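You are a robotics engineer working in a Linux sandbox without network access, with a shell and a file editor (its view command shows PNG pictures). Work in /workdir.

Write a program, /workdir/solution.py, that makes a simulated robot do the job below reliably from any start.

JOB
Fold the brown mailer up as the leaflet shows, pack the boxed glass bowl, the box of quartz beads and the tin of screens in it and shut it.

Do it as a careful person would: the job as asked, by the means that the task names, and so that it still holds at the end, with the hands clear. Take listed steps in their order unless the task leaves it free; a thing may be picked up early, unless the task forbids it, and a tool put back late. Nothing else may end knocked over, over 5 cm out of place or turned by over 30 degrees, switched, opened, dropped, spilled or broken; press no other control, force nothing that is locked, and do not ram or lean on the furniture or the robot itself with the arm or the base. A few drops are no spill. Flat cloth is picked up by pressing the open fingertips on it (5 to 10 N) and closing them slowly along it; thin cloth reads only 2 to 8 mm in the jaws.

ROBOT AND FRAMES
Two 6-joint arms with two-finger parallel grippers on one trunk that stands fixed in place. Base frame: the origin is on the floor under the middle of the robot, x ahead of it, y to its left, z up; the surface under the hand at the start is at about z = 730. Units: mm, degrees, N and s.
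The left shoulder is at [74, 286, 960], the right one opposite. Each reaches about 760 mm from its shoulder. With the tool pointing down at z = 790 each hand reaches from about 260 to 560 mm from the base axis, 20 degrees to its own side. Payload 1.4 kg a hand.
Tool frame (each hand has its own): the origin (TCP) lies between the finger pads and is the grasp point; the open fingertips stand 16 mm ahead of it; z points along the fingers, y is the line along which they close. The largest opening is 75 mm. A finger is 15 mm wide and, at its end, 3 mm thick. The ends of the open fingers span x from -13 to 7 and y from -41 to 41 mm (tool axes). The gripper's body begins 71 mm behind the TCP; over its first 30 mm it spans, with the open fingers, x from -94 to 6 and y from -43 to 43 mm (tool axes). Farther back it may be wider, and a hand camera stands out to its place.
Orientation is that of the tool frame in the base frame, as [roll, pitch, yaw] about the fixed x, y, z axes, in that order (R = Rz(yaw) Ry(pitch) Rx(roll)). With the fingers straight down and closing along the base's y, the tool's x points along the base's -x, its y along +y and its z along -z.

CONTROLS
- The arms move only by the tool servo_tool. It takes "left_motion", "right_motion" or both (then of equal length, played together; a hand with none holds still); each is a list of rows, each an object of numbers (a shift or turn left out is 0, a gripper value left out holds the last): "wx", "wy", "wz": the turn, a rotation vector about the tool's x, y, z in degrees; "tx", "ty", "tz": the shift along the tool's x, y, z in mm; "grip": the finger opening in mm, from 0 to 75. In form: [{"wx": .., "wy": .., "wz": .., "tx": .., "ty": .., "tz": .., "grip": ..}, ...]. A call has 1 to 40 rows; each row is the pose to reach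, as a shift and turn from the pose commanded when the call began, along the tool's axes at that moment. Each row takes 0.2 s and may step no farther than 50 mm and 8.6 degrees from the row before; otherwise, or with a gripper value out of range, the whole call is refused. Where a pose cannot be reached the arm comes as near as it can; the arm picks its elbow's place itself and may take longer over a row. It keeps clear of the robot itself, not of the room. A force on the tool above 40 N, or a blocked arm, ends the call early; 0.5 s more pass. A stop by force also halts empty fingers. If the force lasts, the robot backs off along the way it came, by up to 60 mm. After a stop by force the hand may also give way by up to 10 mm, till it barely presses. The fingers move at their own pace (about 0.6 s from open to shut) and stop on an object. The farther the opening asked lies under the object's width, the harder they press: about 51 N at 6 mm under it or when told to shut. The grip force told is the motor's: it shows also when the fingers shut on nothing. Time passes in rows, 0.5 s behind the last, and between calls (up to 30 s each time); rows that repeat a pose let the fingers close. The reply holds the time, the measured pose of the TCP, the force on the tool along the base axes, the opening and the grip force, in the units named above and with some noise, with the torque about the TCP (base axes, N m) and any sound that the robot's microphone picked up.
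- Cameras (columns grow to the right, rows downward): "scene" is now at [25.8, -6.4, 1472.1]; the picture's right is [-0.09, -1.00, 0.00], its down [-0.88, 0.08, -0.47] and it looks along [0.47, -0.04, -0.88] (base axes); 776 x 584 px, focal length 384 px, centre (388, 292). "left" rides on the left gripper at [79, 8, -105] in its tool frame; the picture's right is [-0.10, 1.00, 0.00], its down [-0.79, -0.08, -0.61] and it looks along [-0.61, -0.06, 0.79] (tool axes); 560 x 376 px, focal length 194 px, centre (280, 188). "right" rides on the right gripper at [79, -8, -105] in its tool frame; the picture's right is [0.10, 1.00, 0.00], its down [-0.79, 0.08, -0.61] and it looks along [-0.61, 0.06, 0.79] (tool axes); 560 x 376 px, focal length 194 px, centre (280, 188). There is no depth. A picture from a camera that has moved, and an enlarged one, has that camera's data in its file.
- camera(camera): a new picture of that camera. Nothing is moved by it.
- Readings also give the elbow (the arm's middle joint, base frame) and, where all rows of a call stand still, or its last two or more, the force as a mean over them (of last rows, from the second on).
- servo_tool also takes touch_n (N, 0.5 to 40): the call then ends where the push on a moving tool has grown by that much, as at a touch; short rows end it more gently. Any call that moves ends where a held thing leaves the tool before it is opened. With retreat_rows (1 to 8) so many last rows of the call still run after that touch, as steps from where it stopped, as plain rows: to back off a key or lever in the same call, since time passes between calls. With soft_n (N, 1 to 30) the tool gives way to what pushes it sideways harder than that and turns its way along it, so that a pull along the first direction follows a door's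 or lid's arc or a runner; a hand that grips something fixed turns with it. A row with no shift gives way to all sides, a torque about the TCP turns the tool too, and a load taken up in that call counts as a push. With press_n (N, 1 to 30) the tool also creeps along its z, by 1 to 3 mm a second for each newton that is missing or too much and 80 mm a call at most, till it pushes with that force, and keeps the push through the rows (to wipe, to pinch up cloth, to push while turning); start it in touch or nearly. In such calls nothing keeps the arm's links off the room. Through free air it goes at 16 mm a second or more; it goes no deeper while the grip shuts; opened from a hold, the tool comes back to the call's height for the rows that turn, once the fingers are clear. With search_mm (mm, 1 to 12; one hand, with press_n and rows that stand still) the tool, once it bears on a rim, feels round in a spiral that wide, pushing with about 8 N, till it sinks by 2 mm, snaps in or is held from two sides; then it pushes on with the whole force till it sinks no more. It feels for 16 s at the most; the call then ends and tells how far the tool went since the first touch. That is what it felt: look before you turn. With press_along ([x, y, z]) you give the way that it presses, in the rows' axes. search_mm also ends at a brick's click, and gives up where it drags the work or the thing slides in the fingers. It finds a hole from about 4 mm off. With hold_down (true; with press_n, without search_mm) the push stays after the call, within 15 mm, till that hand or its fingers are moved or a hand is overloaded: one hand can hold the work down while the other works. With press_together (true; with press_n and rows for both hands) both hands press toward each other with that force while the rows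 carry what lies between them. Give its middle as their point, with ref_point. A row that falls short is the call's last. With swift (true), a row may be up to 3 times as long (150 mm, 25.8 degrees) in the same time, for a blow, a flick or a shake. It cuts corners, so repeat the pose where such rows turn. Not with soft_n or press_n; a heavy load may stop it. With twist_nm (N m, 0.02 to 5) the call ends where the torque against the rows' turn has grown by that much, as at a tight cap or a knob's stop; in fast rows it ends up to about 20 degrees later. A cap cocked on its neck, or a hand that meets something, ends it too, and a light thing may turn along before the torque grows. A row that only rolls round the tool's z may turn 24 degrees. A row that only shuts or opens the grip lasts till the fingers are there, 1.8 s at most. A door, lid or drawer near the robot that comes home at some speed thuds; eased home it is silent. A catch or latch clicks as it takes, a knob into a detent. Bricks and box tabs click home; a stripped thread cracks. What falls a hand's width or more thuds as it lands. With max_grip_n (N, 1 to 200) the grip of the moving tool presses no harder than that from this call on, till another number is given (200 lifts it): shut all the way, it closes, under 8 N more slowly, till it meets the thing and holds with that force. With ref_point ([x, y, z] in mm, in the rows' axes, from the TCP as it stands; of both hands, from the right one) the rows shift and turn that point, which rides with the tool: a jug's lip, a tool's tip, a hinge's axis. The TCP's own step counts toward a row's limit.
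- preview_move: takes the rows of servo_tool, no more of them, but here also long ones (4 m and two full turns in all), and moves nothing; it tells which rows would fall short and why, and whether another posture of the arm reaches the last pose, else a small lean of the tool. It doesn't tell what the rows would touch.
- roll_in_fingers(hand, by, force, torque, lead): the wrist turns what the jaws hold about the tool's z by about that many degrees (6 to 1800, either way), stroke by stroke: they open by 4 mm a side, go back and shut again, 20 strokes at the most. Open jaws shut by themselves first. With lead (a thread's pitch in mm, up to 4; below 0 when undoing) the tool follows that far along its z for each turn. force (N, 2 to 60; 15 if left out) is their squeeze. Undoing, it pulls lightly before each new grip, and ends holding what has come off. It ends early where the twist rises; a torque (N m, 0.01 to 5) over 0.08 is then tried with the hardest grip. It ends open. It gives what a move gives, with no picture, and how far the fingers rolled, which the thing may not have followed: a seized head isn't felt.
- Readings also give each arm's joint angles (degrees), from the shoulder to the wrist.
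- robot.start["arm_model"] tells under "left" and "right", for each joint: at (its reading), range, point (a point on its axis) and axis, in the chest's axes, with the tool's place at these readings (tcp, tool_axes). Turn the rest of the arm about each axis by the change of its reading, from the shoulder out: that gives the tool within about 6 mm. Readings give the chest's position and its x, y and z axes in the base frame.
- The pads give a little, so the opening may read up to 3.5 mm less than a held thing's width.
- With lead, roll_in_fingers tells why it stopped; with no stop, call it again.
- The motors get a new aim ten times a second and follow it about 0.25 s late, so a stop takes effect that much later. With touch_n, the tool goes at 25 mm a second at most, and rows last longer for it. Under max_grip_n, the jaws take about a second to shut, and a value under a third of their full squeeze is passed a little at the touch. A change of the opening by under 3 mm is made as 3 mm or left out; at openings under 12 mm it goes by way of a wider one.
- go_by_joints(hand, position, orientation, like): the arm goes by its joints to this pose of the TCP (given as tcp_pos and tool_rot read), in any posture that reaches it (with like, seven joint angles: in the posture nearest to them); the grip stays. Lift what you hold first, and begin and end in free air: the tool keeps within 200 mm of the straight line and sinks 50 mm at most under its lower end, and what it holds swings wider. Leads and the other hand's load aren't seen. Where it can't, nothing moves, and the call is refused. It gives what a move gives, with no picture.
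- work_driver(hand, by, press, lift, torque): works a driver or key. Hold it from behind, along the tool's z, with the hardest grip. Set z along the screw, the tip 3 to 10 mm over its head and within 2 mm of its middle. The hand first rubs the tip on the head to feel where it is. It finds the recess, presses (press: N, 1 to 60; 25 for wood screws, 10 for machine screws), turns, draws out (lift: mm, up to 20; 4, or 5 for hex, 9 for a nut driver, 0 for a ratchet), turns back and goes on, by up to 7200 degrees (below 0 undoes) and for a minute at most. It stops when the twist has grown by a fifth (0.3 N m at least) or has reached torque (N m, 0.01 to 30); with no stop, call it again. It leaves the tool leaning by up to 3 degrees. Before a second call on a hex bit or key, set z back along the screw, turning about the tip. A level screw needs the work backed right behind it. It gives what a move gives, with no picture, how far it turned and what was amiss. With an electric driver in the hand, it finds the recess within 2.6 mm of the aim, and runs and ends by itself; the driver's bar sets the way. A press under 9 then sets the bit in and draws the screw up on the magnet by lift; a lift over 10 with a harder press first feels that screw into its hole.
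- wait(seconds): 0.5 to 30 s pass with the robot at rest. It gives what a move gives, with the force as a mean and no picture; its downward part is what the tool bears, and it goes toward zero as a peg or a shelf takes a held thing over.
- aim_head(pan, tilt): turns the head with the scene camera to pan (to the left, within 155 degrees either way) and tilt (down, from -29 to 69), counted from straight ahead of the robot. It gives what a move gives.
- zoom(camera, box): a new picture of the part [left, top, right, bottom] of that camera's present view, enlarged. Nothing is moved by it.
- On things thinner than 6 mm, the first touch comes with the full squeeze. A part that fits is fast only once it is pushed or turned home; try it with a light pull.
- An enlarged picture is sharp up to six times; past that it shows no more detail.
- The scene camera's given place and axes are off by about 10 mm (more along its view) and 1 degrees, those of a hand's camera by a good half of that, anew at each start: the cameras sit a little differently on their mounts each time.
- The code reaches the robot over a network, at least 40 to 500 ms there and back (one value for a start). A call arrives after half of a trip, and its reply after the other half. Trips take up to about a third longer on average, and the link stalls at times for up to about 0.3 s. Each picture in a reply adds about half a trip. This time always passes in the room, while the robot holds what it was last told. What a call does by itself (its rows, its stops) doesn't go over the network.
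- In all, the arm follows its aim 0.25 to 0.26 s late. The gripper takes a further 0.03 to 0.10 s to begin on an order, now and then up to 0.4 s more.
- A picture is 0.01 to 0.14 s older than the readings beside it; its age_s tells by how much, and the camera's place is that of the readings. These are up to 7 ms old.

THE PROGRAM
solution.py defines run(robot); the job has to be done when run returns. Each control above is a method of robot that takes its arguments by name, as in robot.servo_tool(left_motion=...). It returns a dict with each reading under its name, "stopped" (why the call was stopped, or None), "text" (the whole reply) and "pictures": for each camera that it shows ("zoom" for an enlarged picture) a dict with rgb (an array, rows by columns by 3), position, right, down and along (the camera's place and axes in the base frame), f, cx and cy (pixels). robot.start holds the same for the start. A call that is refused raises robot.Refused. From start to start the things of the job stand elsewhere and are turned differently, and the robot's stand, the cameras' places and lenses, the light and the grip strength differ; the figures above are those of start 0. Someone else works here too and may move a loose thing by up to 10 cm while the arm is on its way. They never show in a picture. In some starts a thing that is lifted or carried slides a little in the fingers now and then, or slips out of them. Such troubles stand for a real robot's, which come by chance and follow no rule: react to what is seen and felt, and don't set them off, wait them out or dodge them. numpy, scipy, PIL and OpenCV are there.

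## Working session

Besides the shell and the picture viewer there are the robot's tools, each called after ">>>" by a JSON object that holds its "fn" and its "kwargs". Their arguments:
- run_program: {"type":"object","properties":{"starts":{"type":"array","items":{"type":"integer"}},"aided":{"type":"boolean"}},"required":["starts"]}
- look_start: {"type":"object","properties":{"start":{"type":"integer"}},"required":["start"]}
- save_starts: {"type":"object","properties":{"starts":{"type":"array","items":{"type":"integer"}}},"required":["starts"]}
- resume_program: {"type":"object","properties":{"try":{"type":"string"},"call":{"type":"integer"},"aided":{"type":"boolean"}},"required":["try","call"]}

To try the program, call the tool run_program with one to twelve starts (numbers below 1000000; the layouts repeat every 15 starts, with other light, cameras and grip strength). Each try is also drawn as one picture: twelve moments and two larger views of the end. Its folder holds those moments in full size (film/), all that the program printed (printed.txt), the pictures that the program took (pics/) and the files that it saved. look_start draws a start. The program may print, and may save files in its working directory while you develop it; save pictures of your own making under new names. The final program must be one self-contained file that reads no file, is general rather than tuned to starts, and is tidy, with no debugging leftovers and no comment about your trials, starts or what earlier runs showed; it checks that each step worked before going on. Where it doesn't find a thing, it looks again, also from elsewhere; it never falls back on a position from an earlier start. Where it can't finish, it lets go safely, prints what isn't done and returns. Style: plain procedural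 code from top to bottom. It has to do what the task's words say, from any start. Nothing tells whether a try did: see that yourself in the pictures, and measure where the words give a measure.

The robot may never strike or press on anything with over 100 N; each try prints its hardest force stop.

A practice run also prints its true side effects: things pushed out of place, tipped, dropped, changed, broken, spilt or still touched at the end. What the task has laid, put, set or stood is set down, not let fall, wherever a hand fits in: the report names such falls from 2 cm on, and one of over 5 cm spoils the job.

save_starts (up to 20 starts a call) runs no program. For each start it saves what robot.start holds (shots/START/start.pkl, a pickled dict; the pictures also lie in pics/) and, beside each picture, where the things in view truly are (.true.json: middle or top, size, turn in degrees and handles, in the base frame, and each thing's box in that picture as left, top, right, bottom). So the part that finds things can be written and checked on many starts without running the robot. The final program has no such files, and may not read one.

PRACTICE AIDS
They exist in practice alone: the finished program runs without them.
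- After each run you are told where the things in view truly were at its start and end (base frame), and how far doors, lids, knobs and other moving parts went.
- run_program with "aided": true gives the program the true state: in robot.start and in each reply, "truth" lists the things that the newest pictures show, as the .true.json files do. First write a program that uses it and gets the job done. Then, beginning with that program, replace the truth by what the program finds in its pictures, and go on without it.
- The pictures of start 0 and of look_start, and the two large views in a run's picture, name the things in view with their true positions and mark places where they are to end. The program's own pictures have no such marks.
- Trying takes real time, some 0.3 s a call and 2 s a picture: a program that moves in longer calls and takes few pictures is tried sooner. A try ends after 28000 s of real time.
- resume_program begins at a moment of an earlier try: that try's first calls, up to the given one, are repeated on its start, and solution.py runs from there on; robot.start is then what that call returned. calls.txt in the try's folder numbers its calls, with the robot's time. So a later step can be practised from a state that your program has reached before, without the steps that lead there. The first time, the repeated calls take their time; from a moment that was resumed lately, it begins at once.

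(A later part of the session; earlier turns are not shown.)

```bash
cd /workdir; wc -l dev/*.py; cat dev/base.py dev/model.py
```

```text
   91 dev/base.py
   41 dev/calib.py
    2 dev/exp.py
   17 dev/geo0.py
   72 dev/geom.py
   20 dev/kin.py
    6 dev/lg.py
    1 dev/lib.py
   81 dev/model.py
   11 dev/mont.py
  122 dev/motion.py
   42 dev/opt.py
   54 dev/seq.py
   21 dev/t_cal.py
   19 dev/t_cal2.py
   13 dev/t_col.py
   21 dev/t_col2.py
   24 dev/t_col3.py
   44 dev/t_err.py
   14 dev/t_k.py
   21 dev/t_lay.py
   10 dev/t_stiff.py
  747 total
import numpy as np, cv2, pickle, time, os
from scipy.spatial.transform import Rotation as Ro, Slerp
np.set_printoptions(precision=1,suppress=True,linewidth=200)
A=lambda *v: np.array(v,float)
def unit(v): v=np.asarray(v,float); return v/np.linalg.norm(v)
def rot(ax,deg): return Ro.from_rotvec(unit(ax)*np.radians(deg)).as_matrix()
def rpy(e): return Ro.from_euler('xyz',e,degrees=True).as_matrix()
def to_rpy(R): return Ro.from_matrix(R).as_euler('xyz',degrees=True).tolist()
def frame(z,x):
    z=unit(z); x=unit(np.asarray(x,float)-z*np.dot(x,z)); return np.array([x,np.cross(z,x),z]).T

# ---------------------------------------------------------------- arm model
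BASE={'left':A(60,300,960),'right':A(60,-300,960)}
def ik(h,P,R):
    """joint angles q1,q2,q3,q4,q5,q6 and the margin to the nearest limit"""
    W=P-166.3*R[:,2]-44*R[:,0]-BASE[h]
    az=np.arctan2(W[1],W[0]); e=A(np.cos(az),np.sin(az),0); n=A(-e[1],e[0],0)
    z=R[:,2]; f=unit(z-n*(z@n)); up=np.cross(f,n)
    pitch=np.degrees(np.arctan2(-f[2],f@e))
    Q=W-74*f-20*e; r,hh=Q@e,Q[2]; d=np.hypot(r,hh); L1,L2=264,np.hypot(245,60)
    c=(d*d-L1*L1-L2*L2)/(2*L1*L2); b=np.arccos(np.clip(c,-1,1))
    q2=np.degrees(np.arctan2(r,hh)-np.arctan2(L2*np.sin(b),L1+L2*np.cos(b)))
    q3=np.degrees(b+np.arctan2(60,245)); q4=(90+pitch-q2-q3+180)%360-180
    q5=np.degrees(np.arcsin(z@n)); q6=np.degrees(np.arctan2(R[:,0]@np.cross(z,-up),R[:,0]@-up))
    q=A(np.degrees(az),q2,q3,q4,q5,q6)
    m=min(118-q2,q2+88,175-q3,88-abs(q4),88-abs(q5),118-abs(q6),(L1+L2-d)/2)
    return q,m

S={'cmd':{}, 'r':None, 'robot':None}
HANDS=('left','right')
def read(h): r=S['r']; return A(*r[h+'_tcp_pos']),rpy(r[h+'_tool_rot'])
def call(name,**kw):
    r=getattr(S['robot'],name)(**kw)
    if 'left_tcp_pos' in r: S['r']=r
    return r
def begin(robot):
    S['robot']=robot; S['r']=robot.start
    if 'left_tcp_pos' not in robot.start: call('wait',seconds=0.5)
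    for h in HANDS: S['cmd'][h]=read(h)
def jump(h,P,R):
    r=call('go_by_joints',hand=h,position=[float(v) for v in P],orientation=to_rpy(R)); S['cmd'][h]=(A(*P),R); return r
def densify(paths,step,turn):
    n=len(next(iter(paths.values()))); out={h:[] for h in paths}; last={h:S['cmd'][h] for h in paths}
    for i in range(n):
        k=1
        for h in paths:
            P,R=paths[h][i][:2]; k=max(k,np.linalg.norm(P-last[h][0])/step,np.degrees(Ro.from_matrix(last[h][1].T@R).magnitude())/turn)
        k=int(np.ceil(k-1e-6))
        for h in paths:
            P,R=paths[h][i][:2]; g=paths[h][i][2] if len(paths[h][i])>2 else None; P0,R0=last[h]; w=Ro.from_matrix(R0.T@R).as_rotvec()
            out[h]+=[(P0+(P-P0)*j/k,R0@Ro.from_rotvec(w*j/k).as_matrix(),g) for j in range(1,k+1)]; last[h]=(P,R)
    return out
def rows(h,path):
    P0,R0=S['cmd'][h]; o=[]
    for P,R,g in path:
        d=dict(zip(('tx','ty','tz','wx','wy','wz'),map(float,[*(R0.T@(P-P0)),*Ro.from_matrix(R0.T@R).as_rotvec(degrees=True)])))
        if g is not None: d['grip']=float(g)
        o.append(d)
    return o
def move(paths,step=30,turn=8,**kw):
    d=densify(paths,step,turn); n=len(next(iter(d.values())))
    for i in range(0,n,40):
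        r=call('servo_tool',**{h+'_motion':rows(h,d[h][i:i+40]) for h in d},**kw)
        for h in d: S['cmd'][h]=d[h][i:i+40][-1][:2]
        if r['stopped']:
            print('STOP',r['stopped'][:80])
            for h in d: S['cmd'][h]=read(h)
            if 'touch_n' not in kw: raise Done('stop')
            break
    return r
def zoom_at(P,mm,cam=None,name='scene'):
    cam=cam or S['cam']
    q=np.array([cam['right'],cam['down'],cam['along']])@(np.array(P)-cam['position'])
    u,v=q[:2]/q[2]*cam['f']+[cam['cx'],cam['cy']]; w=mm*cam['f']/q[2]
    return call('zoom',camera=name,box=[u-w,v-w*.752,u+w,v+w*.752])
def extra(r):
    return ' | '.join(l for l in r['text'].split('\n') if not l.startswith(('left_','right_','chest','head','clock','left joints','right joints')))
def angles(r):
    return {t['name'][13:]:t['now'] for t in r.get('truth',[]) if 'now' in t and abs(t['now'])>0.4}
def box_truth(r):
    for t in r.get('truth',[]):
        if t['name']=='brown mailer': return [int(v) for v in t['centre']],int(t['yaw']),t['tilt']
def say(tag,h):
    r=S['r']; P,R=read(h); Pc,Rc=S['cmd'][h]
    print(tag,h[0],P,'e',P-Pc,'F',A(*r[h+'_ft_force']),extra(r),angles(r),box_truth(r))
LOG=[]
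_call=call
def call(name,**kw):
    r=_call(name,**kw)
    LOG.append((name,{k:v for k,v in kw.items()},{k:v for k,v in r.items() if k!='pictures'},dict(S['cmd']))); return r
def dump(): pickle.dump(LOG,open('log.pkl','wb'))

# ---------------------------------------------------------------- the mailer
from scipy.optimize import least_squares
from scipy.ndimage import map_coordinates
TABLE=730.0; MID=1.5
def _mirror(half): return half+[(x,-y) for x,y in half[::-1]]
# name: parent, hinge point, direction from the hinge into the panel, outline
PANELS={'base':(None,None,None,_mirror([(-61.5,98),(61.5,98)])),
 'front':('base',(-61.5,0),(-1,0),_mirror([(-113.5,0),(-116.6,7.4),(-124.3,10.9),(-124.3,95),(-61.5,95)])),
 'back':('base',(61.5,0),(1,0),_mirror([(61.5,95),(124.5,95)])),
 'lid':('back',(124.5,0),(1,0),_mirror([(124.5,87.4),(244,87.4)])),
 'tuck':('lid',(244,0),(1,0),_mirror([(244,82.5),(280.2,82),(289,80.6),(295.1,76.2),(300,69),(301.9,60.4)]))}
for _s,_n in ((1,'L'),(-1,'R')):
    _f=lambda pts:[(x,_s*y) for x,y in pts]
    _ear=[(122,95),(120.3,127),(106.5,152),(68.5,152),(64.8,148.2),(64.8,95)]
    PANELS.update({'fear'+_n:('front',(0,95*_s),(0,_s),_f([(-x,y) for x,y in _ear])),
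     'bear'+_n:('back',(0,95*_s),(0,_s),_f(_ear)),
     'outer'+_n:('base',(0,98*_s),(0,_s),_f([(-62.7,98),(-62.7,161.5),(62.7,161.5),(62.7,98)])),
     'top'+_n:('outer'+_n,(0,161.5*_s),(0,_s),_f([(-58.8,161.5),(-58.5,168.3),(58.5,168.3),(58.8,161.5)])),
     'inner'+_n:('top'+_n,(0,168.3*_s),(0,_s),_f([(-58.5,168.3),(-55.6,228.5),(55.6,228.5),(58.5,168.3)])),
     'wing'+_n:('lid',(0,87.4*_s),(0,_s),_f([(127,87.4),(130.4,100.6),(139.7,113.5),(157.1,128.5),(178.2,140.8),(218.3,140.8),(236.7,87.4)]))})
SLOTS=[[(a*19.7,b*89.4),(a*19.7,b*94),(a*44.8,b*94),(a*44.8,b*89.4)] for a in (1,-1) for b in (1,-1)]
def rigid(R=np.eye(3),t=(0,0,0)): T=np.eye(4); T[:3,:3]=R; T[:3,3]=t; return T
def put(T,p): return np.asarray(p,float)@T[:3,:3].T+T[:3,3]
def box_frame(x,y,yaw): return rigid(rot((0,0,1),yaw),(x,y,TABLE))
def fold(ang):
    T={}
    for n,(par,p,d,_) in PANELS.items():
        if par is None: T[n]=np.eye(4); continue
        R=rot((d[1],-d[0],0),ang.get(n,0)); c=A(*p,MID); T[n]=T[par]@rigid(R,c-R@c)
    return T
def inside(poly,p): return cv2.pointPolygonTest(np.float32(poly),(float(p[0]),float(p[1])),False)>0
def cut_edges(step=4):
    """points on the cut edges: panel, point, outward normal"""
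    out=[]
    for n,poly,sign in [(n,v[3],1) for n,v in PANELS.items()]+[('base',s,-1) for s in SLOTS]:
        for a,b in zip(poly,poly[1:]+poly[:1]):
            a,b=A(*a),A(*b); L=np.linalg.norm(b-a)
            if L<6: continue
            nr=A(b[1]-a[1],a[0]-b[0])/L
            if inside(poly,(a+b)/2+nr*.3)==(sign>0): nr=-nr
            k=max(1,int(L/step))
            for t in (np.arange(k)+.5)/k:
                p=a+(b-a)*t
                if sign<0 or not any(inside(v[3],p+nr*.6) for v in PANELS.values()): out.append((n,p,nr))
    return out
EDGES=cut_edges()
def flat_outline():
    E=[(p,nr) for n,p,nr in EDGES if not any(inside(v[3],p+nr*4.2) for v in PANELS.values())]
    return np.array([[*p,3] for p,_ in E]),np.array([[*nr,0] for _,nr in E])
FLAT=flat_outline()
# ---------------------------------------------------------------- cameras
def cam_pose(pic): return rigid(np.array([pic['right'],pic['down'],pic['along']]).T,pic['position'])
def project(pic,T,P):
    q=(np.asarray(P,float)-T[:3,3])@T[:3,:3]
    return q[...,:2]/np.maximum(q[...,2:],1)*pic['f']+[pic['cx']-.5,pic['cy']-.5]
def card_image(pic):
    g=cv2.GaussianBlur(pic['rgb'].astype('f4'),(0,0),.8); return g[...,0]-g[...,2],g
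def nudge(T,d,about): R=Ro.from_rotvec(np.radians(d[3:6])).as_matrix(); return rigid(R,about-R@about+d[:3])@T
def find_edges(img,uv,nrm,reach):
    """offset along each normal where card gives way to the mat"""
    c,g=img; s=np.arange(-reach-3,reach+3.01,.5); xy=uv[:,None]+s[None,:,None]*nrm[:,None]
    smp=lambda im:map_coordinates(im,[xy[...,1],xy[...,0]],order=1,cval=np.nan)
    v=smp(c); d=np.nan_to_num(v[:,:-2]-v[:,2:]); d[:,:5]=0; d[:,-5:]=0
    i=np.clip(d.argmax(1),5,d.shape[1]-6); k=np.arange(len(i)); a,b,cc=d[k,i-1],d[k,i],d[k,i+1]
    off=s[i+1]+.25*(a-cc)/np.minimum(a-2*b+cc,-1e-3)
    r,gr=smp(g[...,0]),smp(g[...,1]); j=np.minimum(i+8,len(s)-1)
    ok=(b>4)&(b>=a)&(b>=cc)&(gr[k,j]>r[k,j]*1.12)&(r[k,i-5]>gr[k,i-5]*1.03)
    return off,ok
def fit_camera(pic,T,P,N,reaches=(16,10,6,3,3)):
    img=card_image(pic); h,w=img[0].shape; c=P.mean(0)
    for reach in reaches:
        uv=project(pic,T,P); t=project(pic,T,P+np.cross(N,(0,0,1)))-uv; nr=np.c_[t[:,1],-t[:,0]]
        nr/=np.linalg.norm(nr,axis=1)[:,None]+1e-9; nr*=np.sign(((project(pic,T,P+N)-uv)*nr).sum(1))[:,None]
        off,ok=find_edges(img,uv,nr,reach); ok&=((P-T[:3,3])@T[:3,2]>20)
        if ok.sum()<30: return T,0,9,None
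        tg=(uv+off[:,None]*nr)[ok]
        f=lambda d:np.r_[((project(pic,nudge(T,d,c),P[ok])-tg)*nr[ok]).sum(1),d*.01]
        r=least_squares(f,np.zeros(6),loss='cauchy',f_scale=reach/6); T=nudge(T,r.x,c)
    e=r.fun[:-6]; good=np.abs(e)<1
    return T,good.sum(),np.sqrt(np.mean(e[good]**2)),(np.flatnonzero(ok),e,tg,nr[ok],r.jac)
```

```bash
cd /workdir; cat dev/motion.py dev/seq.py dev/exp.py
```

```text
# ---------------------------------------------------------------- true poses
def sind(a): return np.sin(np.radians(a))
def cosd(a): return np.cos(np.radians(a))
def read_T(h): P,R=read(h); return rigid(R,P)
def now(h): return true_tool(h,read_T(h),S['err'][h])
def here(h): return np.linalg.inv(S['B'])@now(h)
def tool(p,z,x,off=(0,0,16)):
    R=frame(z,x); return rigid(R,A(*p)-R@A(*off))
def pose(p,z,x,w=0,out=None,F=None,deep=0):
    """fingertip at p (with `out`: the inner face of the finger on that side); F is the push it gives"""
    off=A(0,0 if out is None else np.sign(frame(z,x)[:,1]@A(*out))*w/2,16-deep)
    return tool(p,z,x,off),w,off,F
GIVE=np.degrees(1/A(270,300,300,18,14.4,10.8))+A(0,.03,.06,.36,1.15,0)
def cmd_of(h,T,off=None,F=None):
    C=read_for(h,S['B']@T,S['err'][h])
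    if F is not None:
        ax=joint_axes(h,C); tp=put(C,off); F=S['B'][:3,:3]@A(*F)
        for (a,p),g in zip(ax[::-1],GIVE[::-1]):
            R=cv2.Rodrigues(a*np.radians(g*(a@np.cross(tp-p,F))/1000))[0]; C=rigid(R,p-R@p)@C
    return C[:3,3],C[:3,:3]
def go(left=None,right=None,**kw):
    paths={}
    for h,L in (('left',left),('right',right)):
        if L is None: continue
        L=L if isinstance(L,list) else [L]
        paths[h]=[(*cmd_of(h,T,off,F),w) for T,w,off,F in L]; S['off',h]=L[-1][2]
        m=min((ik(h,P,R)[::-1] for P,R,_ in paths[h]),key=lambda t:t[0])
        if m[0]<3: print('MARGIN',h,round(m[0]),m[1].round())
    r=move(paths,**kw)
    for h in paths:
        for k in r:
            if k.startswith(h+' hand out of reach'): print('SHORT',h,r[k]); S['cmd'][h]=read(h)
    return r
def do(h,L,**kw): return go(**{h:L},**kw)
def fk(h,q):
    az,q2,q3,q4,q5,q6=q; e=A(cosd(az),sind(az),0); n=A(-e[1],e[0],0); Z=A(0,0,1); d=lambda a:sind(a)*e+cosd(a)*Z
    f=d(q2+q3+q4); W=BASE[h]+20*e+264*d(q2)+np.hypot(245,60)*d(q2+q3-np.degrees(np.arctan2(60,245)))+74*f
    up=np.cross(f,n); z=cosd(q5)*f+sind(q5)*n; x=-cosd(q6)*up-sind(q6)*np.cross(z,up); R=np.array([x,np.cross(z,x),z]).T
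    return W+166.3*z+44*x,R
def swing(h,P,R,w=None):
    """by the joints, in rows"""
    a,b=ik(h,*S['cmd'][h])[0],ik(h,P,R)[0]; n=int(np.abs(b-a).max()/6)+2
    return move({h:[(*fk(h,a+(b-a)*t),w) for t in np.linspace(0,1,n)[1:]]},step=45)
def clear(h,Ts,tag,w=0):
    S.setdefault('ang',{}).update(true_angles()); o={}
    for i,T in enumerate(Ts):
        g=card_gaps(h,S['B'],T,w,S['ang'],22); g['arm']=arm_gap(*[v for k in HANDS for v in ((S['B']@T if k==h else now(k)),S['r'][k+'_width'])])-8
        for k,v in g.items():
            if v<4 and v<o.get(k,(9,))[0]: o[k]=(v,i)
    if o: print('NEAR',tag,h,len(LOG),[f.name for f in traceback.extract_stack() if f.filename.endswith('solution.py')][2:-1],*[f'{k}={v:.0f}@{i}/{len(Ts)}' for k,(v,i) in o.items()])
NAMES={'front wall':'front','back wall':'back','lid':'lid','tuck flap':'tuck'}
for _h,_n in (('left','L'),('right','R')): NAMES.update({f'{_h} {k}':v+_n for k,v in (('front ear','fear'),('back ear','bear'),('outer wall','outer'),('wall top','top'),('inner wall','inner'),('lid wing','wing'))})
def true_angles(): return {NAMES[t['name'][13:]]:t['now'] for t in S['r'].get('truth',[]) if 'now' in t and t['name'][13:] in NAMES}
def hop(h,p):
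    P,R=cmd_of(h,p[0]); a,b=ik(h,*S['cmd'][h])[0],ik(h,P,R)[0]
    clear(h,[np.linalg.inv(S['B'])@true_tool(h,rigid(*fk(h,a+(b-a)*t)[::-1]),S['err'][h]) for t in np.linspace(0,1,12)[1:]],'hop',p[1])
    return swing(h,P,R,p[1])
PARK={'left':(A(230,540,1000),rpy([180,0,-130])),'right':(A(230,-540,1000),rpy([180,0,130]))}
def park(h): swing(h,*PARK[h])
def shift(h,d,w=None):
    P,R=read(h); return move({h:[(P+S['B'][:3,:3]@A(*d),R,w)]})
def tip(h): return put(here(h),S['off',h])
SHORT={'left':'L','right':'R','front':'f','back':'b','wall':'','ear':'e','outer':'o','inner':'i','top':'t','lid':'lid','wing':'w','tuck':'tuck','flap':''}
def tell(tag,h):
    r=S['r']; last=S.setdefault('told',{}); ch={k:v for k,v in S['ang'].items() if abs(v-last.get(k,0))>1.4}; last.update(ch)
    b=box_truth(r); bb='' if b==S.get('toldb') or not b else f'box{b[0]},{b[1]+90},{b[2]}'; S['toldb']=b or S.get('toldb')
    print(tag,h[0],tip(h).round(),'F',(S['B'][:3,:3].T@A(*r[h+'_ft_force'])).round(),*[f'{k}={v:.0f}' for k,v in ch.items()],bb,' '.join(l[:90] for l in extra(r).split(' | ') if l and not l.startswith(('stops so','right hand out','left hand out'))))
def truth_frame():
    t={t['name']:t for t in S['r']['truth']}
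    if 'brown mailer' not in t: return S['B']
    m=t['brown mailer']; pts=[((0,0),m['centre'])]+[(p,t['brown mailer '+n]['pivot']) for n,p in (('front wall',(-61.5,0)),('back wall',(61.5,0)),('left outer wall',(0,98)),('right outer wall',(0,-98))) if 'brown mailer '+n in t]
    f=lambda v:np.r_[np.ravel([put(box_frame(*v),(*p,0))[:2]-q[:2] for p,q in pts]),(v[2]-m['yaw']-90+180)%360-180]
    return box_frame(*least_squares(f,[*m['centre'][:2],m['yaw']+90]).x)
def ang(n): return S['ang'].get(NAMES.get(n,n),0)
def setup(robot,s=0,B=(441,68,7)):
    begin(robot); S['err']=pickle.load(open(f'/workdir/runs/009_start{s}/err.pkl','rb')); S['B']=box_frame(*B); S['B']=truth_frame()
    S['cam']=pickle.load(open(f'/workdir/shots/{s}/start.pkl','rb'))['pictures']['scene']
def lp(p,az,tilt,spin,w=0,out=None,F=None,deep=0,edge=0):
    """the hand stands toward az from the tip, tilted so far from the vertical; spin is where its camera points"""
    R=rot((-sind(az),cosd(az),0),tilt); R=frame(R@A(0,0,-1),R@A(cosd(spin),sind(spin),0))
    off=A(edge,0 if out is None else np.sign(R[:,1]@A(*out))*w/2,16-deep)
    return rigid(R,A(*p)-R@off),w,off,F
def on(panel,a,p,d=0):
    """a point of the flat blank where the fold takes it, d off its outer face"""
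    return put(fold(a)[panel],(p[0],p[1],-d))
def where(B): return A(*B[:2,3],np.degrees(np.arctan2(B[1,0],B[0,0])))
def both(f): return {h:f(s) for h,s in (('left',1),('right',-1))}
def ramp(t,*pairs): return np.interp(t,pairs[0::2],pairs[1::2])
def drag(goal,N=8,mu=.7):
    D=lambda s,z,F=None:lp((-20,s*130,z),0,0,180-s*20,0,F=F)
    a=where(S['B']); hop('left',D(1,50)); hop('right',D(-1,50)); go(**both(lambda s:[D(s,10),D(s,3,(0,0,-N))]),step=8)
    paths={h:[] for h in HANDS}; B0,B1=S['B'],box_frame(*goal)
    for t in np.linspace(0,1,12):
        S['B']=box_frame(*(a+(A(*goal)-a)*t))
        for h,s in (('left',1),('right',-1)):
            v=S['B'][:3,:3].T@unit(put(B1,(-20,s*130,0))-put(B0,(-20,s*130,0)))
            T,w,off,F=D(s,3,v*N*mu+(0,0,-N)); paths[h].append((*cmd_of(h,T,off,F),w))
    move(paths,step=8); go(**both(lambda s:[D(s,3,(0,0,-N/2)),D(s,8),D(s,50)]),step=5); S['B']=truth_frame(); print(goal,where(S['B']))
def lowest(p,az,tilt,spin,w=0,F=None):
    """like lp, with the fingertips' lowest corner at p"""
    R=lp(p,az,tilt,spin)[0][:3,:3]; off=A(-np.sign(R[2,0])*5*min(1,abs(R[2,0])*10)+.5,-np.sign(R[2,1])*(w/2+2)*min(1,abs(R[2,1])*10),16)
    return rigid(R,A(*p)-R@off),w,off,F
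def hold(h,p,az,tilt,spin,N=14,w=0):
    H=lambda z,F=None:lowest((*p,z),az,tilt,spin,w,F)
    hop(h,H(70)); do(h,[H(12),H(3)]); do(h,H(3,(0,0,-N)),step=5); S['held',h]=H; S['weight',h]=N; clear(h,[H(3)[0]],'hold')
def unhold(h,z=60):
    H=S['held',h]; do(h,[H(5),H(10)],step=5); do(h,H(z))
import traceback
_call2=call
def call(name,**kw):
    r=_call2(name,**kw); S.setdefault('ang',{}).update(true_angles()); b=box_truth(r); o=S.get('seenb')
    if b:
        if o and (np.hypot(b[0][0]-o[0][0],b[0][1]-o[0][1])>2.5 or abs(b[1]-o[1])>1.5) and S.get('loud'):
            print('MOVED',len(LOG),o[0][:2],o[1]+90,'->',b[0][:2],b[1]+90,[f'{f.name}:{f.lineno}' for f in traceback.extract_stack()[:-2] if f.filename.endswith('solution.py')][-3:])
        S['seenb']=b
    return r
class Done(Exception): pass
def run(robot):
    try: main(robot)
    except Done as e: print('gave up',e)
    dump()
SIDE={'left':1,'right':-1}; OTHER={'left':'right','right':'left'}; LR={'left':'L','right':'R'}
def say_(*a):
    if S.get('loud'): tell(*a)
def hold_side(h,x=0,y=55,N=12): s=SIDE[h]; hold(h,(x,s*y),s*105,33,s*110,N)
def moved(p,d,w=None): return (rigid(t=A(*d))@p[0],p[1] if w is None else w,p[2],None)
def standby(h): s=SIDE[h]; hop(h,lp((-10,s*215,150),s*90,20,s*120))
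def brace(h,F): return S['held',h](3,A(0,0,-S['weight',h])+F)
def prise(h,W,n,N,top,step):
    for attempt in range(5):
        do(h,[W(0,7,8),W(0,7,0,(0,0,-4))]); go(**{h:W(0,F=n*N+(0,0,-3)),OTHER[h]:brace(OTHER[h],-n*N/2)},step=5)
        for lo,a in ((0,top/3),(top/3,top)):
            path=[W(t,F=n*N) for t in np.linspace(lo,a,5)[1:]]; do(h,path,step=step)
            ok=(tip(h)-put(path[-1][0],path[-1][2]))@n<14
            say_(a,h)
            if not ok: break
        say_(f'prise {a:.0f} {ok}',h)
        if ok:
            call('wait',seconds=3); do(h,[W(t,ramp(t,0,8,top/2,8,top,0)) for t in np.linspace(top,0,7)[:-1]]); go(**{h:W(0,8,1),OTHER[h]:brace(OTHER[h],0)}); say_('rest',h); return True
        do(h,[W(a,0,10),W(a,12,10),W(0,12,20)]); S['B']=truth_frame()
    raise Done('prise')
def back_wall():
    hold('right',(-28,-70),-124,52,-57)
    n=A(-.945,-.326,0)
    def W(a,gap=0,up=0,F=None):
        p=on('wingL',{'back':a},(227,115),-1.5)-n*(2.5+gap)+(0,0,up-1.5)
        az=ramp(a,35,134,80,90)
        return lp(p,az,ramp(a,35,27,135,38),az,F=F,edge=7)
    hop('left',W(0,7,50)); prise('left',W,n,7,33,3)
    F=lambda a:n*ramp(a,30,6,60,3,135,1.3)+(0,0,ramp(a,90,0,135,-1.3))
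    go(left=W(6,0,-15,F(0)),step=5); go(left=[W(a,0,-15,F(a)) for a in range(9,135,4)],step=8); say_('over','left')
    call('wait',seconds=10); go(left=[W(a,0,-15) for a in range(130,60,-10)]+[moved(W(70,5),(10,70,20))]); say_('off','left'); standby('left'); unhold('right',90)
def front_wall():
    h='right'; n=A(1,0,0)
    def W(a,gap=0,up=0,F=None):
        p=on('front',{'front':a},(-124.3,-65),-1.5)-n*(2.5+gap)+(0,0,up-1.5)
        return lp(p,-95,30,-82,F=F,edge=7)
    hop(h,W(0,7,70)); S['B']=truth_frame(); hold('left',(-2,-12),105,31,140,18); say_('hold','left')
    prise(h,W,n,12,28,1.5)
    F=lambda a:n*ramp(a,25,10,50,6,90,4,135,3)+(0,0,ramp(a,90,0,135,-3))
    do(h,W(6,0,-5,F(0)),step=5)
    for A0 in (30,60,90,120,132):
        do(h,[W(a,0,-ramp(a,60,5,100,12),F(a)) for a in (A0-20,A0-10,A0)],step=4); say_(A0,h)
    call('wait',seconds=10); say_('w',h); do(h,[W(a,0,-12) for a in range(120,60,-10)]+[W(65,10,40)]); say_('off',h); unhold('left')
def ear(h,wall,top):
    s=SIDE[h]; name=wall[0]+'ear'+LR[h]; a0=ang(wall+' wall') or 76
    way={'front':((80,27,90),(80,27,90),(80,27,90)),'back':((125,53,180 if s>0 else 85),(110,43,110),(112,40,93))}[wall]
    def W(a,d=3,F=None):
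        az,tilt,spin=[np.interp(a,(0,75,150),v) for v in zip(*way)]
        return lp(on(name,{wall:a0,name:a},(88 if wall=='back' else -88,s*136),d),s*az,tilt,s*spin,F=F)
    p=W(0,22); hop(h,moved(p,(0,s*60,60) if wall=='back' else (0,0,60))); do(h,p)
    for A0 in (0,40,80,120,top):
        do(h,[W(a) for a in (max(A0-20,0),A0)],step=8); say_(A0,h)
    call('wait',seconds=5); say_('w',h)
    do(h,[W(a) for a in range(top-20,60,-20)]+[W(55,10)]); do(h,moved(W(55,10),(-20*(wall=='back'),s*60,70))); say_('off',h)
def main(robot):
    setup(robot); drag((370,140,18)); S['loud']=1; back_wall(); front_wall(); hold_side('left'); ear('right','front',140); ear('right','back',140); call('camera',camera='scene')
```

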